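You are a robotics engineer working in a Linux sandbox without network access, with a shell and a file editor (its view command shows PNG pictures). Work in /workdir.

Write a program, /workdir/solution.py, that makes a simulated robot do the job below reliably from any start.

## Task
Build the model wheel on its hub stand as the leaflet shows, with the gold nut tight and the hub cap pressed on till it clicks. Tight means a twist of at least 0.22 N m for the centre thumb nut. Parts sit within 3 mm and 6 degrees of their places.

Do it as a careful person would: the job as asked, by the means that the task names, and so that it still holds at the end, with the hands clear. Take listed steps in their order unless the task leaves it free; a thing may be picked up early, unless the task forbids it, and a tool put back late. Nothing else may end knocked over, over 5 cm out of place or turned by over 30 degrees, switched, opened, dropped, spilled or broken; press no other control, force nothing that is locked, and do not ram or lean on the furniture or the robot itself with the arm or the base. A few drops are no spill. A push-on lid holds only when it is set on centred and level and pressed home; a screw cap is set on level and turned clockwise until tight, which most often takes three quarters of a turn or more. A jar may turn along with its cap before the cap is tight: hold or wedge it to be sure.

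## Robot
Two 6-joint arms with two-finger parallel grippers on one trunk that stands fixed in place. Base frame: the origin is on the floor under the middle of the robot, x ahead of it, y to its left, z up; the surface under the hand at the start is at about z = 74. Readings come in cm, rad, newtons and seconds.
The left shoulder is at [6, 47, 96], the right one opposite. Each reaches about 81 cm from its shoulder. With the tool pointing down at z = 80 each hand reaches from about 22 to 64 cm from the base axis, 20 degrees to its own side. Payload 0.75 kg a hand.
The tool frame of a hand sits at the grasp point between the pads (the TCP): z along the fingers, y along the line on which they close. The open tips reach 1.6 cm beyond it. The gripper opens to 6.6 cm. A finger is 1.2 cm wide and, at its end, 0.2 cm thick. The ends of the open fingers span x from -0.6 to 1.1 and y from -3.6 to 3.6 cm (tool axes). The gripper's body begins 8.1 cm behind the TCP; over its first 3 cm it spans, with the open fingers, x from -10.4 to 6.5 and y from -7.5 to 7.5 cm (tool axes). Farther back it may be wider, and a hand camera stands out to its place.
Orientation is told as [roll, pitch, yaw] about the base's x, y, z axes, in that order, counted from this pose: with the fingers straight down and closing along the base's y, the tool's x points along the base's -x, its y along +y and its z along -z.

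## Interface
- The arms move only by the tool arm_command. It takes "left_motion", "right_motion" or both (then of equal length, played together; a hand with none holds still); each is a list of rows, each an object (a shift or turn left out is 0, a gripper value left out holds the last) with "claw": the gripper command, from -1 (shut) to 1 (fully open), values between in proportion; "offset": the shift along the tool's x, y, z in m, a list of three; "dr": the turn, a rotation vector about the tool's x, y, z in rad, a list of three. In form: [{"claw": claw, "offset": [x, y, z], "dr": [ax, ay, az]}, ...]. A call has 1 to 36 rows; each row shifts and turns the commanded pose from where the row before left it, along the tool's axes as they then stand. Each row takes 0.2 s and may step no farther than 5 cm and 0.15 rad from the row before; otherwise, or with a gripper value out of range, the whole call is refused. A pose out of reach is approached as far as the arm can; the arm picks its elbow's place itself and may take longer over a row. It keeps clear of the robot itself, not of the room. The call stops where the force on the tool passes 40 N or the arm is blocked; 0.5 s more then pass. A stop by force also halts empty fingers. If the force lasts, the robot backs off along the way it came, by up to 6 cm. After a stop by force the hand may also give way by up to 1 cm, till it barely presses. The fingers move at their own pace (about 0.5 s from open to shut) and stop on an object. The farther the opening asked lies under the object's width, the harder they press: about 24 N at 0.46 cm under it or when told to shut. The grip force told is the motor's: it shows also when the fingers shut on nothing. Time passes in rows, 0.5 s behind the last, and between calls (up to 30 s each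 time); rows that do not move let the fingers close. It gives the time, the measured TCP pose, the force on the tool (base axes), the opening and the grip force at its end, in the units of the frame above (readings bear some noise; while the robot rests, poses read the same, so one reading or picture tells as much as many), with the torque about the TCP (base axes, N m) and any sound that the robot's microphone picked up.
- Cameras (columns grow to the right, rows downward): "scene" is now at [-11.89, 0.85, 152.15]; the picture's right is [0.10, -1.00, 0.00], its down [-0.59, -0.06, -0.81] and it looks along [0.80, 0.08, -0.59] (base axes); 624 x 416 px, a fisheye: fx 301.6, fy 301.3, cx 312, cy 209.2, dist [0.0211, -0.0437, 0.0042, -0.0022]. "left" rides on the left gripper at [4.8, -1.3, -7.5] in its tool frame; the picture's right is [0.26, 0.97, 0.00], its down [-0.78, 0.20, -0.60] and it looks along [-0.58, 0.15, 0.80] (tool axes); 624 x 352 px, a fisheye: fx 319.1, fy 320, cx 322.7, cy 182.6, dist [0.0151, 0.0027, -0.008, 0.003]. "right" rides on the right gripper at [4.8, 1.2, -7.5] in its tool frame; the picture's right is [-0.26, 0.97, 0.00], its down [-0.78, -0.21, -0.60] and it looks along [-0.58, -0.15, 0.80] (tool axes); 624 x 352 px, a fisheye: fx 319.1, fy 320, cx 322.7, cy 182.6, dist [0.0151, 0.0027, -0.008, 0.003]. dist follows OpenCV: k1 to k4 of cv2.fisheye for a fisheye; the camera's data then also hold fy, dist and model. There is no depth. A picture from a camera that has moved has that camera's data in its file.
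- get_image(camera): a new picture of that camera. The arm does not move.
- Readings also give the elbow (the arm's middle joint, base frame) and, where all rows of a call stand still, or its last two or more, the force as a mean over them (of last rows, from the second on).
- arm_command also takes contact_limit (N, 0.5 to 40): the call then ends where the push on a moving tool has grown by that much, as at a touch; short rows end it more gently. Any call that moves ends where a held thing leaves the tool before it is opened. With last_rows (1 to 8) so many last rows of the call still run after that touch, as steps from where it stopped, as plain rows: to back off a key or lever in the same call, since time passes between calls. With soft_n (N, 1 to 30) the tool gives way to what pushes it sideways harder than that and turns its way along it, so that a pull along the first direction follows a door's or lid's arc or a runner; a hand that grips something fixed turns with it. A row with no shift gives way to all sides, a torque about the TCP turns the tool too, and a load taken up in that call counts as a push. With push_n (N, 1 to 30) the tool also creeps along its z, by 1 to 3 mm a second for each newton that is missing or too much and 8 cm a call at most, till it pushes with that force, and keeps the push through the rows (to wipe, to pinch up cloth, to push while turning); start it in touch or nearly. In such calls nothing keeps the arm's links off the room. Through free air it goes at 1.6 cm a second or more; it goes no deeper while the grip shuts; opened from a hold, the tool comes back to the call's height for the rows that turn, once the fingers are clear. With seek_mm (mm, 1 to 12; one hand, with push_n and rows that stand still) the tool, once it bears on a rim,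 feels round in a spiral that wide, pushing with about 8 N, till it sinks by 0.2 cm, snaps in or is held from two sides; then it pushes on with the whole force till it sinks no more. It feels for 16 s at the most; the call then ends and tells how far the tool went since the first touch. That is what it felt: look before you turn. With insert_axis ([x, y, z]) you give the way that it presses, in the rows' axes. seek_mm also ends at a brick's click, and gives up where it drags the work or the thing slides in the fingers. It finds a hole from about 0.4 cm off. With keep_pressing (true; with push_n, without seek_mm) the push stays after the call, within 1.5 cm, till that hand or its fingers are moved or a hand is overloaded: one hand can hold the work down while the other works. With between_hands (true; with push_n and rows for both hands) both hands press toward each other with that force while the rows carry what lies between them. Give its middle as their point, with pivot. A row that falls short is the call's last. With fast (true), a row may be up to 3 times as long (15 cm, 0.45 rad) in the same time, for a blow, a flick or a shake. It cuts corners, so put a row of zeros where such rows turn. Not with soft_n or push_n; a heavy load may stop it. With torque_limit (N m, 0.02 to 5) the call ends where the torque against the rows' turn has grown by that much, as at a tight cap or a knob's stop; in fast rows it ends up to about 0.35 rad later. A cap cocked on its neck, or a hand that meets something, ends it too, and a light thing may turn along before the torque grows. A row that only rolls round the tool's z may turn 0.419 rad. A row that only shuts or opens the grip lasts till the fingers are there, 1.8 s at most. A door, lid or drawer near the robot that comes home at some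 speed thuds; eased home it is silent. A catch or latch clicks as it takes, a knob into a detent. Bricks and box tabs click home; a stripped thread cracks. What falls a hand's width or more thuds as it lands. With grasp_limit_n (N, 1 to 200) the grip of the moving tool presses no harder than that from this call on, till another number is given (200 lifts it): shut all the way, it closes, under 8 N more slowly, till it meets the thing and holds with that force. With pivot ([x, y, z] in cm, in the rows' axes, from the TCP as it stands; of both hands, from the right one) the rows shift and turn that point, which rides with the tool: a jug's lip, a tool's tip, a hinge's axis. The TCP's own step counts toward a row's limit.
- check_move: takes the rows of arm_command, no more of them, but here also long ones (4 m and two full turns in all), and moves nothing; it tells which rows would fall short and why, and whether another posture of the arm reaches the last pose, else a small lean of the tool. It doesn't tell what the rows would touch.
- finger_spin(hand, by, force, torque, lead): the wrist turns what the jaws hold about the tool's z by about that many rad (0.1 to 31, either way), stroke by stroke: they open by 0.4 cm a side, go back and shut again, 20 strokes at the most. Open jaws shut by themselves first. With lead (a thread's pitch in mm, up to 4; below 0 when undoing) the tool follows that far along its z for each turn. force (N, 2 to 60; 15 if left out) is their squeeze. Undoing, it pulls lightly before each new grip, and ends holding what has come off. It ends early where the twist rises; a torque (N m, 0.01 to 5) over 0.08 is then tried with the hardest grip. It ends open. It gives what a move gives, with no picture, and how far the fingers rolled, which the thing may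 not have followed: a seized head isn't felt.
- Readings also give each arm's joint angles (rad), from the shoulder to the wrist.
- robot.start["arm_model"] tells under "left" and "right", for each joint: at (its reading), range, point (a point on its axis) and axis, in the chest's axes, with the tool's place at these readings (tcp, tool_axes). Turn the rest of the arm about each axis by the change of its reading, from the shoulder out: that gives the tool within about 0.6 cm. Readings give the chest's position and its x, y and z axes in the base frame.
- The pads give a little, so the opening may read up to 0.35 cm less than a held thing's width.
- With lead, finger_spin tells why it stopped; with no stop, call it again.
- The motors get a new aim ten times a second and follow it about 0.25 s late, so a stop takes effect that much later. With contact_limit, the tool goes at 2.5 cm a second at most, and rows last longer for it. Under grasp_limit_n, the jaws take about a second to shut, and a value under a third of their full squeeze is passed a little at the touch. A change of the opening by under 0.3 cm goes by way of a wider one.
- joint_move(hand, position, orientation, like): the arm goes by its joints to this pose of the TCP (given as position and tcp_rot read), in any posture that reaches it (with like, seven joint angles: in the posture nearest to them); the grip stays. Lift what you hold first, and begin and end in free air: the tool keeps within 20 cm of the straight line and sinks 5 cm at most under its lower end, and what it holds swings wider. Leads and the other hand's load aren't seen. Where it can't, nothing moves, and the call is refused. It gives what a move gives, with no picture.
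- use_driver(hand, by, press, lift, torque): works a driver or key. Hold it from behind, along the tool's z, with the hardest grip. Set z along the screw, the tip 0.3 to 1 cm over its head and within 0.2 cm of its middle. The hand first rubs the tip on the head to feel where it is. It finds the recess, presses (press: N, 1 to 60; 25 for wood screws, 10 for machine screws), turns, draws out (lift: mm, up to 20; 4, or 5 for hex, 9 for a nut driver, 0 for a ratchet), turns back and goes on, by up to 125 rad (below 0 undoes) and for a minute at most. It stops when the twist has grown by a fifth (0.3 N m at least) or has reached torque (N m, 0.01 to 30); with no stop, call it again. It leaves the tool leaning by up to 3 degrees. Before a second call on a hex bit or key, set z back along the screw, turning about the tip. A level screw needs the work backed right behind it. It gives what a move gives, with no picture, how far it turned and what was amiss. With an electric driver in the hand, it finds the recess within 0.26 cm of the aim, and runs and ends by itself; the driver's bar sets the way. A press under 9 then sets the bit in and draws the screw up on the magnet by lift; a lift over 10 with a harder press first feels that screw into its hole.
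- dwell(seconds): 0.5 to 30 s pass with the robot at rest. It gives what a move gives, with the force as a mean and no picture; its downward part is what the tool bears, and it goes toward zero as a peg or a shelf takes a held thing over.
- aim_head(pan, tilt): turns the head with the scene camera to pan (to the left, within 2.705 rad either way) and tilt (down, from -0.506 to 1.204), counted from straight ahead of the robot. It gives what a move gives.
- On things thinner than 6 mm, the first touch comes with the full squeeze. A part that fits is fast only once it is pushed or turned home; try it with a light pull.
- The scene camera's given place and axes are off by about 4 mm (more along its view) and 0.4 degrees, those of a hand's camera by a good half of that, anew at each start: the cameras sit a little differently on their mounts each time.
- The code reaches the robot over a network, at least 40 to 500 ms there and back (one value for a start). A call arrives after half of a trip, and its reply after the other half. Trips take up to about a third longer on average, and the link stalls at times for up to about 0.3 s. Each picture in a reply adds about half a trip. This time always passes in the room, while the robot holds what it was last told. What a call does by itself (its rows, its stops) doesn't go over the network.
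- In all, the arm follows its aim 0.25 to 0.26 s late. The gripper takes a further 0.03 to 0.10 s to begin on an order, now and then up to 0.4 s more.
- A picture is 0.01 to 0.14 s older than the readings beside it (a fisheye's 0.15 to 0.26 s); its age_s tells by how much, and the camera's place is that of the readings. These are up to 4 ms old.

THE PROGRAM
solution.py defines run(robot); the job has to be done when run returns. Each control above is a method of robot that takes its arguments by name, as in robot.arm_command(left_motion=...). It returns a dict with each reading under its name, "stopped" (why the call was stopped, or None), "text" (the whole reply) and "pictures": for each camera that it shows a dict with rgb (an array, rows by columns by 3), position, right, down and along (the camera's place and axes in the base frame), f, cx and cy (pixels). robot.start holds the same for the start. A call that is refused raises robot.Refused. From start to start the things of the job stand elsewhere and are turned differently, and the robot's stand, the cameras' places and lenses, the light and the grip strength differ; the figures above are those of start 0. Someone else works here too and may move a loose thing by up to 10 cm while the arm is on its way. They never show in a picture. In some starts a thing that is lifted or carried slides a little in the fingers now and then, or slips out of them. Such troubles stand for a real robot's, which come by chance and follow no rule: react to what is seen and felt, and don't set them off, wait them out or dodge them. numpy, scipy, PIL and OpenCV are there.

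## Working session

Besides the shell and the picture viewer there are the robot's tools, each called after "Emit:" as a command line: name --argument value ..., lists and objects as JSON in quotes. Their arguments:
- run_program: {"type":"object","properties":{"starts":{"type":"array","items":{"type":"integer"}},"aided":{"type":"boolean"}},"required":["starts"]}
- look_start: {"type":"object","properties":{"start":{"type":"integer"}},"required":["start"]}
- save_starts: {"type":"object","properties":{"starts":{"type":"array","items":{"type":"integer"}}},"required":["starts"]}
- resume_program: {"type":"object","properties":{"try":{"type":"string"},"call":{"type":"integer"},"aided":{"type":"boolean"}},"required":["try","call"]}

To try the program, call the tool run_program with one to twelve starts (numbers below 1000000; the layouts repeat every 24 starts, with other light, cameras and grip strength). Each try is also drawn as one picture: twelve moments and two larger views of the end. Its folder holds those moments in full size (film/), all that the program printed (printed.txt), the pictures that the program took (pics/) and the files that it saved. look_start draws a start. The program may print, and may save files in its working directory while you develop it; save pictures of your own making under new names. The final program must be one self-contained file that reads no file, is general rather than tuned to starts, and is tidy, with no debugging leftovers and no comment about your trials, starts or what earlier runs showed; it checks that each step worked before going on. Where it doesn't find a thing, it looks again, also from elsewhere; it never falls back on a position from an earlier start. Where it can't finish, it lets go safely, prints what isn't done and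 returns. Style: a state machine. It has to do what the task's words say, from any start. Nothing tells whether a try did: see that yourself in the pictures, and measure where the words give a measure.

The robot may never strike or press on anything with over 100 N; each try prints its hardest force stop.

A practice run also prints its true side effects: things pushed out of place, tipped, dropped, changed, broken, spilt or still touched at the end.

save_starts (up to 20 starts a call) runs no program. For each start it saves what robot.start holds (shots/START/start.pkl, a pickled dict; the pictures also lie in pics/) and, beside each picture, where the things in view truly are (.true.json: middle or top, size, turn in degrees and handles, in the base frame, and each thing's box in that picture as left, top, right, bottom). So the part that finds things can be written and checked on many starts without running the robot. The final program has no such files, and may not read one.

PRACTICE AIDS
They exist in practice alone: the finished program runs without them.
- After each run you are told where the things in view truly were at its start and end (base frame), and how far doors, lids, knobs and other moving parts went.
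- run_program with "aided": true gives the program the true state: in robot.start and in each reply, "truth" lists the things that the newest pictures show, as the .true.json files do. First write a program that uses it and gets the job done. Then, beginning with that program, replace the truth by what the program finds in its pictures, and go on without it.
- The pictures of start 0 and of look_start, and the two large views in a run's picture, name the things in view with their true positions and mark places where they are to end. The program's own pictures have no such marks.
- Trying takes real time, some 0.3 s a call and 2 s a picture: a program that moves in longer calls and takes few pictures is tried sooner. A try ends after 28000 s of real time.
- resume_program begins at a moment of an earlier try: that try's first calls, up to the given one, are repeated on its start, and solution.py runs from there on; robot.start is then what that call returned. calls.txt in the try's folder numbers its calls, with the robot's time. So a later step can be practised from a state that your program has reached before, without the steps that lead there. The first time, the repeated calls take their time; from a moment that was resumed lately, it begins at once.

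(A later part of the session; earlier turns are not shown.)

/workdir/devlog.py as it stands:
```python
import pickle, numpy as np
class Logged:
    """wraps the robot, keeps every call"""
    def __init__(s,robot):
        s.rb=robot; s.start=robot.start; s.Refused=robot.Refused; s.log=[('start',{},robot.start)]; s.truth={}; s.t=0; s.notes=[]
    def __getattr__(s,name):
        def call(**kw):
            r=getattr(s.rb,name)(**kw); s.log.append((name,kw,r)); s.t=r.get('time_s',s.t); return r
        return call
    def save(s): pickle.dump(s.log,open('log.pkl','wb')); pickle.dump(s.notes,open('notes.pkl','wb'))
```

```bash
cd /workdir && ls && wc -l src/*.py dev.py && cat build.sh && cat dev.py && cat src/a_base.py
```

```text
__pycache__
build.sh
d1.py
dev.py
devlog.py
dry.py
dry.txt
dv.py
fingercam.pkl
fit1.pkl
fit2.pkl
fr.pkl
geo.py
lg.sh
lib.py
mask.pkl
mont.py
o1.txt
o2.txt
pics
runs
shots
solution.py
src
start0
t1.py
t10.py
t11.py
t12.py
t13.py
t2.py
t3.py
t4.py
t5.py
t6.py
t7.py
t8.py
t9.py
u1.py
u10.py
u11.py
u2.py
u3.py
u4.py
u5.py
u6.py
u7.py
u8.py
u9.py
v
vis.py
wheel.py
x1.py
   359 src/a_base.py
   233 src/b_vision.py
   241 src/c_world.py
   239 src/d_plan.py
   162 src/e_arm.py
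   271 src/f_find.py
   568 src/g_job.py
    79 dev.py
  2152 total
#!/bin/bash
# joins src/*.py into wheel.py (dev) ; "build.sh final" also makes it solution.py
cd /workdir; first=1; for f in src/[a-z]_*.py; do [ $first = 1 ] || printf '\n\n'; first=0; cat $f; done > wheel.py
if [ "$1" = final ]; then cp wheel.py solution.py; fi
# dev wrapper: logs everything, compares with truth when aided
from dv import *
from devlog import Logged
import wheel, traceback, builtins
STD=('left_','right_','time_s','chest','head','left joints','right joints','taken')
class Dev(Job):
    def __init__(s,rb):
        super().__init__(rb); s.truth=[]; s.f=open('dev.txt','w'); s.said=0
    def p(s,*a): print('%d %.0f'%(len(s.robot.log)-1,s.robot.t),*a,file=s.f,flush=True)
    def extras(s):
        for i in range(s.said,len(s.robot.log)):
            for l in s.robot.log[i][2].get('text','').split('\n'):
                if i and l.strip() and not l.startswith(STD): print('   #%d'%i,l[:170],file=s.f,flush=True)
        s.said=len(s.robot.log)
    def terr(s,name):
        w=s.world
        if name not in w.bodies: return ''
        b=w.bodies[name]; m=w.middle(name); T=w.pose(name); out='%s %s seen %.2f shown %.2f tilt %.0f'%(b.kind,m,b.seen,b.shown,np.degrees(angle_between(T[:3,2],UP)))
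        c=[t for t in s.truth if KIND.get(t['name'])==b.kind]
        if c:
            t=min(c,key=lambda t:norm(np.array(t['centre'])-m)); per=b.shape.period
            out+='/%.0f err %s'%(t['tilt'],m-t['centre'])+(' dyaw %.0f'%np.degrees(wrap(np.arctan2(T[1,0],T[0,0])-np.radians(t['yaw']),per)) if per else '')
        return out
    def picture(s,c):
        v=super().picture(c); s.truth=s.robot.log[-1][2].get('truth') or []; s.pend=(len(s.robot.log)-1,c,v); return v
    def note(s):
        i,c,v=s.pend; w=s.world
        s.robot.notes.append((i,c,v.pose,v.white,b'',w.tool(c) if c in HANDS else None,w.openings.get(c),{n:(b.kind,w.pose(n),b.seen,b.shown) for n,b in w.bodies.items()}))
    def look(s,*a):
        v=super().look(*a); s.note(); s.extras(); x=''
        if s.name in s.world.bodies and s.body.kind in SEATS and s.seat.base in s.world.bodies:
            _,o,an=s.misfit(s.name)
            if norm(o[:2])<1.5: x=' off %s %.0f w %.2f'%(o,np.degrees(an),s.arm.opening)
        s.p('    look',s.terr(s.name)+x); return v
    def add_missing(s,v):
        old=set(s.world.bodies); super().add_missing(v); s.note()
        for n in set(s.world.bodies)-old:
            if len(old)>2: s.p('    new',s.terr(n))
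    def resistance(s):
        r=super().resistance(); i=len(s.robot.log)
        if getattr(s,'ri',0)!=i: s.ri=i; s.p('    twist %.2f q6 %.3f'%(r,s.arm.joints[5]))
        return r
    def advance(s,state):
        if state.__name__ in('prepare','screw','fit','search','review') :
            d={k:v for k,v in s.__dict__.items() if k not in('f','robot','pend','planner')}
            for a in s.arms.values(): a.robot=None
            sh={n:b.shape for n,b in s.world.bodies.items()}
            for b in s.world.bodies.values(): b.shape=None
            s.robot.states.append((len(s.robot.log)-1,state.__name__,pickle.dumps(d)))
            for n,b in s.world.bodies.items(): b.shape=sh[n]
            for a in s.arms.values(): a.robot=s.robot
        t=time.process_time(); nxt=super().advance(state); s.extras(); n=state.__name__; x=''
        if n in('prepare','make_way') and nxt==s.pick:
            P=s.plan; T=s.world.pose(s.name)@P.grasp; x='%s cost %.1f final %d open %.1f tilt %.0f pitch %.0f'%(P.hand,P.cost,P.final,P.opening,np.degrees(angle_between(T[:3,2],-UP)),np.degrees(angle_between(P.grasp[:3,2],-UP)))
        if n=='inspect': x=s.terr(s.name)
        if n=='pick': x='w %.2f'%s.arm.opening
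        if n not in('choose',): s.p(n,s.name,x,'cpu %.1f'%(time.process_time()-t))
        return nxt
def restore(job,run,call):
    st=[x for x in pickle.load(open(f'/workdir/runs/{run}/states.pkl','rb')) if x[0]==call][0]
    job.__dict__.update(pickle.loads(st[2])); job.said=0
    for a in job.arms.values(): a.robot=job.robot
    for b in job.world.bodies.values(): b.shape=SHAPES[b.kind]
    if st[1] in('fit','screw'): job.planner=Planner(job.world,job.name,job.open_turns())
    return getattr(job,st[1])
def run(robot,resume=None):
    rb=Logged(robot); rb.states=[]
    if resume: rb.start=load(resume[0])[0][2]
    job=Dev(rb)
    wheel.print=lambda *a: (job.p('!!',*a),builtins.print(*a) if a[0].startswith(('Not','The')) else None)
    rec=wheel.recognise
    def recognise(w,views,name):
        x=rec(w,views,name); job.p('    rec',x.kind,'%.2f'%x.score,'flat' if x.flat else 'tilt %.0f'%np.degrees(angle_between(x.pose[:3,2],UP))); return x
    wheel.recognise=recognise
    try:
        state=restore(job,*resume) if resume else job.search
        while state: state=job.advance(state)
    except Exception as e: job.p(traceback.format_exc()); print('failed',repr(e))
    finally: rb.save(); pickle.dump(rb.states,open('states.pkl','wb'))
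"""Build the model wheel on its hub stand.

The program keeps a model of the table (parts, arms and cameras, with their uncertainty), corrects it by
matching the parts' edges in every picture, and works through the leaflet as a state machine.
Lengths are in cm, angles in rad, poses are 4 x 4 matrices and twists are (turn, shift).
"""
import copy
from collections import Counter, namedtuple
from contextlib import suppress

import cv2
import numpy as np
from scipy.ndimage import gaussian_filter1d, maximum_filter, maximum_filter1d
from scipy.spatial import ConvexHull
from scipy.spatial.transform import Rotation

PI = np.pi
UP = np.array([0.0, 0.0, 1.0])
HANDS = ("left", "right")
TABLE_Z, MAT_Z = 74.0, 75.2
MAT_HALF = np.array([15.5, 41.0])


# ---------------------------------------------------------------------------------------------- poses

def norm(v):
    return np.linalg.norm(v, axis=-1)


def unit(v):
    return v / np.maximum(norm(v), 1e-12)[..., None]


def wrap(angle, period=2 * PI):
    return (angle + period / 2) % period - period / 2


def pose(rotation=np.eye(3), position=(0, 0, 0)):
    T = np.eye(4)
    T[:3, :3], T[:3, 3] = rotation, position
    return T


def shift(x=0.0, y=0.0, z=0.0):
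    return pose(position=(x, y, z))


def spin(axis, angle):
    """Turns about one of the coordinate axes; the angle may be an array."""
    T = np.zeros(np.shape(angle) + (4, 4)) + np.eye(4)
    i, j = (axis + 1) % 3, (axis + 2) % 3
    T[..., i, i] = T[..., j, j] = np.cos(angle)
    T[..., j, i], T[..., i, j] = np.sin(angle), -np.sin(angle)
    return T


def rx(angle):
    return spin(0, angle)


def ry(angle):
    return spin(1, angle)


def rz(angle):
    return spin(2, angle)


def inverse(T):
    return np.linalg.inv(T)


def apply(T, points):
    return np.asarray(points) @ np.swapaxes(T[..., :3, :3], -1, -2) + (T[:3, 3] if T.ndim == 2 else T[:, None, :3, 3])


def twisted(twist):
    return pose(cv2.Rodrigues(np.array(twist[:3], float))[0], twist[3:])


def twist_of(T):
    return np.r_[Rotation.from_matrix(T[:3, :3]).as_rotvec(), T[:3, 3]]


def blend(A, B, share):
    return A @ twisted(share * twist_of(inverse(A) @ B))


def adjoint(T):
    A = np.zeros((6, 6))
    A[:3, :3] = A[3:, 3:] = T[:3, :3]
    A[3:, :3] = np.cross(T[:3, 3], T[:3, :3], axisb=0, axisc=0)
    return A


def aligning(a, b):
    """The smallest turn that takes direction a to direction b."""
    axis = np.cross(a, b)
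    return twisted(np.r_[unit(axis) * np.arctan2(norm(axis), np.dot(a, b)), 0, 0, 0])


def turned_about(point, turn, T):
    return shift(*point) @ turn @ shift(*-np.asarray(point)) @ T


def angle_between(a, b):
    return np.arccos(np.clip(np.sum(unit(a) * unit(b), -1), -1, 1))


def sigmas(turn, move):
    return np.r_[np.broadcast_to(turn, 3), np.broadcast_to(move, 3)]


# ----------------------------------------------------------------------------------------- kinematics

UPPER_ARM, FOREARM, HAND_LENGTH, KINK = 30.59, 30.0, 19.97, 0.1962
SHOULDER = {"left": np.array([6.0, 47.0, 96.0]), "right": np.array([6.0, -47.0, 96.0])}
FINGERS_DOWN = ry(PI)


def chain(hand, q):
    """The frames of the six joints and, last, of the tool."""
    frames = [shift(*SHOULDER[hand]) @ rz(q[..., 0])]
    for step in (ry(q[..., 1]), shift(z=UPPER_ARM) @ ry(q[..., 2]), shift(z=FOREARM) @ rz(q[..., 3]),
                 ry(q[..., 4]), rz(q[..., 5]), shift(z=HAND_LENGTH)):
        frames.append(frames[-1] @ step)
    return frames


def forward(hand, q):
    return chain(hand, q)[-1]


def joints_for(hand, T):
    """Joint angles for tool poses; the elbow's bend is 0 where a pose is out of reach."""
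    wrist = T[..., :3, 3] - HAND_LENGTH * T[..., :3, 2] - SHOULDER[hand]
    waist = np.arctan2(wrist[..., 1], wrist[..., 0])
    bend = np.arccos(np.clip((norm(wrist) ** 2 - UPPER_ARM ** 2 - FOREARM ** 2) / (2 * UPPER_ARM * FOREARM), -1, 1))
    lift = (np.arctan2(norm(wrist[..., :2]), wrist[..., 2])
            - np.arctan2(FOREARM * np.sin(bend), UPPER_ARM + FOREARM * np.cos(bend)))
    M = ry(-lift - bend) @ rz(-waist) @ T
    return np.stack([waist, lift, bend, np.arctan2(M[..., 1, 2], M[..., 0, 2]),
                     np.arccos(np.clip(M[..., 2, 2], -1, 1)), np.arctan2(M[..., 2, 1], -M[..., 2, 0])], -1)


def strain(q):
    """How awkward postures are; infinite near the joints' ends and near singular postures."""
    room = np.stack([q[..., 2] - 0.36, 2.6 - q[..., 2], q[..., 4] - 0.3, 2.1 - q[..., 4], 4 * (1.4 - q[..., 1]),
                     2.85 - abs(q[..., 5]), 1.7 - abs(q[..., 3]), 1.5 - abs(q[..., 0])], -1)
    cost = (np.maximum(0.3 - room, 0) ** 2).sum(-1) * 12 + 0.03 * q[..., 5] ** 2 + 0.1 * q[..., 3] ** 2
    return np.where(room.min(-1) < 0, np.inf, cost)


def bearing(hand, point):
    return np.arctan2(point[1] - SHOULDER[hand][1], point[0] - SHOULDER[hand][0])


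# --------------------------------------------------------------------------------------------- shapes

GREY, RED, BLUE, GOLD, GREEN, ANY = range(6)


def polygon(radius, corners, start=0.0):
    angles = start + np.arange(corners) * 2 * PI / corners
    return radius * np.c_[np.cos(angles), np.sin(angles)]


def rectangle(x0, x1, y0, y1):
    return np.array([[x0, y0], [x1, y0], [x1, y1], [x0, y1]], float)


def at_height(outline, z):
    return np.c_[outline, np.full(len(outline), z)]


class Shape:
    """A rigid thing: edges to look for, triangles that hide what is behind, and solids to keep clear of."""

    def __init__(self, tone, step, period=2 * PI):
        self.tone, self.step = tone, step
        self.period = period  # the turn about z after which it looks the same; 0 if it is round
        self.triangles, self.edges, self.rings, self.hulls, self.lumps = [], [], [], [], []

    def loft(self, rings, closed=False, skip=()):
        """Adds a skin over rings that run anticlockwise and go up the outside; skip lists rings with no edge."""
        V = np.array(rings, float)
        A, B = (V, np.roll(V, -1, 0)) if closed else (V[:-1], V[1:])
        A1, B1 = np.roll(A, -1, 1), np.roll(B, -1, 1)
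        N = unit(np.cross(B1 - A, B - A1))
        self.lumps.append(V.reshape(-1, 3))
        self.triangles += [np.stack(corners, 2).reshape(-1, 3, 3) for corners in ((A, A1, B1), (A, B1, B))]
        below, above = np.roll(N, 1, 0), N
        if not closed:
            ends = []
            for ring in (V[0, ::-1], V[-1]):
                middle, following = ring.mean(0), np.roll(ring, -1, 0)
                self.triangles.append(np.stack([ring, following, np.broadcast_to(middle, ring.shape)], 1))
                ends.append(np.broadcast_to(unit(np.cross(ring - middle, following - middle).sum(0)), V[:1].shape))
            below, above = np.concatenate([ends[0], N]), np.concatenate([N, ends[1]])
        keep = [i for i in range(len(V)) if i not in skip]
        self.add_edges(V[keep], np.roll(V, -1, 1)[keep], below[keep], above[keep])
        self.add_edges(A, B, np.roll(N, 1, 1), N)
        return self

    def add_edges(self, *columns):
        start, end, side_a, side_b = [np.reshape(c, (-1, 3)) for c in columns]
        counts = np.maximum(1, np.round(norm(end - start) / self.step)).astype(int)
        i = np.repeat(np.arange(len(counts)), counts)
        share = (np.arange(len(i)) - (np.cumsum(counts) - counts)[i] + 0.5) / counts[i]
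        self.edges.append(np.stack([start[i] + (end - start)[i] * share[:, None], unit(end - start)[i],
                                    side_a[i], side_b[i]], 1))

    def lathe(self, profile, corners, closed=False, skip=(), solids=None):
        radii, heights = np.array(profile, float).T
        self.rings += solids or [(radii.min() if closed else -radii.max(), radii.max(), heights.min(), heights.max())]
        circle = polygon(np.cos(PI / corners) ** -0.5, corners)
        return self.loft([at_height(circle * r, z) for r, z in profile], closed, skip)

    def block(self, *layers, frame=np.eye(4), skip=()):
        """Adds a convex block from layers of (outline, height)."""
        rings = [apply(frame, at_height(*layer)) for layer in layers]
        self.hulls.append(np.unique(ConvexHull(np.concatenate(rings)).equations.round(4), axis=0))
        return self.loft(rings, skip=skip)

    def done(self):
        self.triangles = np.concatenate(self.triangles)
        self.points, self.along, self.side_a, self.side_b = np.concatenate(self.edges).transpose(1, 0, 2)
        self.crease = np.sum(self.side_a * self.side_b, 1) < 0.7
        corners = np.unique(self.triangles.reshape(-1, 3).round(3), axis=0)
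        self.corners = corners[ConvexHull(corners).vertices]
        self.middle = (corners.min(0) + corners.max(0)) / 2
        self.radius = norm(corners - self.middle).max()
        self.probes = self.points[np.unique(np.round(self.points / max(0.5, self.radius / 7)), axis=0, return_index=True)[1]]
        return self

    def hides(self, eye, points):
        """Which of the points this shape hides from the eye (all in its own frame)."""
        distance = norm(points - eye)
        rays = (points - eye) / distance[:, None]
        hidden = np.zeros(len(points), bool)
        near = np.nonzero(norm(np.cross(rays, self.middle - eye)) < self.radius)[0]
        if len(near):
            a, b, c = (self.triangles - eye).transpose(1, 0, 2)
            normal = np.cross(b - a, c - a)
            front = np.sum(normal * a, 1) < 0
            a, b, c, normal, rays = [v.astype(np.float32) for v in (a[front], b[front], c[front], normal[front], rays[near])]
            hit = (rays @ np.cross(a, b).T < 0) & (rays @ np.cross(b, c).T < 0) & (rays @ np.cross(c, a).T < 0)
            ray, face = np.nonzero(hit)
            depth = np.sum(normal[face] * a[face], 1) / np.minimum(np.sum(normal[face] * rays[ray], 1), -1e-9)
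            hidden[near[ray[depth < distance[near[ray]] - 0.15]]] = True
        return hidden

    def distance(self, points):
        """About how far points in its own frame lie outside this shape."""
        gaps = [(points @ hull[:, :3].T + hull[:, 3]).max(-1) for hull in self.hulls]
        r, z = norm(points[..., :2]), points[..., 2]
        for r0, r1, z0, z1 in self.rings:
            across, height = np.maximum(r0 - r, r - r1), np.maximum(z0 - z, z - z1)
            gaps.append(np.hypot(np.maximum(across, 0), np.maximum(height, 0)) + np.minimum(np.maximum(across, height), 0))
        return np.min(gaps, 0)


FIFTH = 2 * PI / 5
TAB_ANGLE, TAB_RADIUS = -0.3 * PI, 5.5
AXLE_TOP = 8.4


def make_shapes():
    mat = Shape(GREEN, 0.8)
    outline = rectangle(-MAT_HALF[0], MAT_HALF[0], -MAT_HALF[1], MAT_HALF[1])
    mat.block((outline, 0), (outline, MAT_Z - TABLE_Z), skip=[0])

    stand = Shape(GREY, 0.2)
    stand.lathe([(7.5, 0), (7.5, 1.12)], 56).lathe([(2.23, 1.12), (2.23, 2.13)], 28, skip=[0])
    stand.lathe([(1.22, 2.13), (1.22, 3.6)], 20, skip=[1]).lathe([(0.55, 5.05), (0.55, AXLE_TOP - 0.03)], 16, skip=[0])
    stand.block(*[(polygon(r, 5, PI), z) for r, z in ((1.2, 3.6), (1.2, 4.78), (1.0, 5.05))], skip=[0])
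    tab = rectangle(TAB_RADIUS - 0.25, TAB_RADIUS + 0.25, -0.78, 0.78)
    stand.block((tab, 1.12), (tab, 2.17), frame=rz(TAB_ANGLE))

    disc = Shape(GREY, 0.25, 0)
    disc.lathe([(1.28, 0), (4.6, 0), (4.6, 0.54), (2.38, 0.54), (2.38, 1.57), (1.28, 1.57)], 40, closed=True,
               solids=[(1.28, 4.6, 0, 0.6), (1.28, 2.4, 0, 1.6)])

    caliper = Shape(RED, 0.12)
    body, jaw = rectangle(-0.15, 1.25, -1.39, 1.39), rectangle(-1.22, -0.15, -1.18, 1.18)
    caliper.block((body, 0), (body, 2.25)).block((jaw, 1.67), (jaw, 2.29))

    rim = Shape(GREY, 0.25, FIFTH)
    rim.lathe([(6.65, 0), (7.6, 0), (7.6, 0.33), (6.94, 0.33), (6.94, 3.6), (6.65, 3.6)], 56, closed=True,
              solids=[(6.65, 7.6, 0, 0.35), (6.65, 6.95, 0, 3.6)])
    rim.lathe([(2.22, 2.1), (2.22, 3.43)], 28, skip=[0], solids=[(1.0, 2.22, 2.1, 3.45)])
    spoke = rectangle(2.15, 6.65, -0.48, 0.48)
    for k in range(5):
        rim.block((spoke, 2.3), (spoke, 3.27), frame=rz(k * FIFTH), skip=[0])
    keyhole = at_height(polygon(1.22, 5, PI), 3.44)
    rim.add_edges(keyhole, np.roll(keyhole, 1, 0), [UP] * 5, [unit(UP * 0.6 - unit(p - 3.44 * UP)) for p in keyhole])

    tyre = Shape(GREY, 0.3, 0)
    tyre.lathe([(7.15, 0), (8.7, 0), (9.2, 0.55), (9.2, 2.85), (8.7, 3.4), (7.15, 3.4)], 56, closed=True)

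    spacer = Shape(GREY, 0.12, 0)
    spacer.lathe([(0.69, 0), (1.82, 0), (1.82, 0.86), (0.69, 0.86)], 24, closed=True)

    nut = Shape(GOLD, 0.12, PI / 6)
    nut.lathe([(0.59, 0), (1.73, 0), (1.73, 1.27), (0.59, 1.27)], 12, closed=True)

    insert = Shape(BLUE, 0.15)
    arc = np.linspace(-0.56, 0.56, 9)
    plate = np.r_[np.c_[6.46 * np.cos(arc) - 5.06, 6.46 * np.sin(arc)], [[-1.45, 2.09], [-1.45, -2.09]]]
    insert.block((plate, 0), (plate, 0.82))
    insert.block((rectangle(-1.11, 1.11, -0.3, 0.3), 0.82), (rectangle(-0.56, 0.97, -0.3, 0.3), 2.02))

    cap = Shape(BLUE, 0.12, 0)
    cap.lathe([(0.02, 1.1), (0.6, 1.1), (0.6, 0), (1.25, 0), (1.25, 1.18), (0.75, 1.48), (0.02, 1.57)], 24, closed=True,
              solids=[(0.6, 1.25, 0, 1.3), (-1, 1, 1.1, 1.6)])

    shapes = dict(mat=mat, stand=stand, disc=disc, caliper=caliper, rim=rim, tyre=tyre, spacer=spacer, nut=nut,
                  insert=insert, cap=cap)
    return {kind: shape.done() for kind, shape in shapes.items()}


SHAPES = make_shapes()
LEAFLET = Shape(ANY, 5.0).block((rectangle(0, 15, -24, 24), 0), (rectangle(4, 15, -24, 24), 27)).done()

# Cuts through the finger on the +y side, from its root to its tip; y counts from the gripping face.
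FINGER = np.array([at_height(np.array(outline), z) for outline, z in (
    ([(-3.3, 0.9), (1.8, 0.9), (1.8, 3.1), (-3.3, 3.1)], -8.1),
    ([(-2.7, 0.6), (2.8, 0.6), (2.8, 2.75), (-2.7, 2.75)], -6.1),
    ([(-2.4, 0.55), (3.05, 0.55), (3.05, 2.65), (-2.4, 2.65)], -5.0),
    ([(-2.0, 0.52), (1.95, 0.5), (2.03, 2.53), (-2.0, 2.53)], -4.0),
    ([(-0.07, 0.0), (0.9, 0.0), (0.9, 0.24), (-0.07, 0.24)], 1.5))])
FINGERTIP = np.array([0.42, 0.0, 1.5])
PALM = (((-2.8, 2.8), (-7.5, 7.5), (-11.5, -8.1)), ((-10.4, -5.0), (-2.3, 2.3), (-13.5, -8.1)),
        ((4.0, 5.6), (-2.4, 2.4), (-9.0, -6.9)), ((5.6, 6.6), (-2.4, 2.4), (-9.5, -8.0)),
        ((-3.0, 3.0), (-3.0, 3.0), (-23.0, -11.5)))


def finger_cuts(opening, cuts=FINGER):
    """Both fingers' cuts at this opening, each running anticlockwise."""
    near = cuts + [0, opening / 2, 0]
    return near, (near * [1, -1, 1])[:, ::-1]


def finger_ends(opening):
    """The fingers' free ends, whose outlines tell how the camera sits on the hand."""
    shape = Shape(ANY, 0.15)
    for cuts in finger_cuts(opening, np.array([0.72 * FINGER[3] + 0.28 * FINGER[4], FINGER[4]])):
        shape.loft(cuts, skip=[0])
    shape.done().crease[:] = False
    return shape


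def hand_points(opening):
    """Points on the skin of the hand, closest together at the fingertips."""
    shares = np.array([0, 0.06, 0.13, 0.22, 0.32, 0.43, 0.55, 0.7, 0.85])[:, None, None]
    cuts = np.concatenate([FINGER[:4], FINGER[4] + shares * (FINGER[3] - FINGER[4])])
    cuts = np.concatenate([cuts, (cuts + np.roll(cuts, 1, 1))[:, 1::2] / 2], 1)
    boxes = [np.stack(np.meshgrid(*[np.linspace(a, b, int((b - a) / 3) + 2) for a, b in box]), -1) for box in PALM]
    return np.concatenate([p.reshape(-1, 3) for p in (*finger_cuts(opening, cuts), *boxes)])
```

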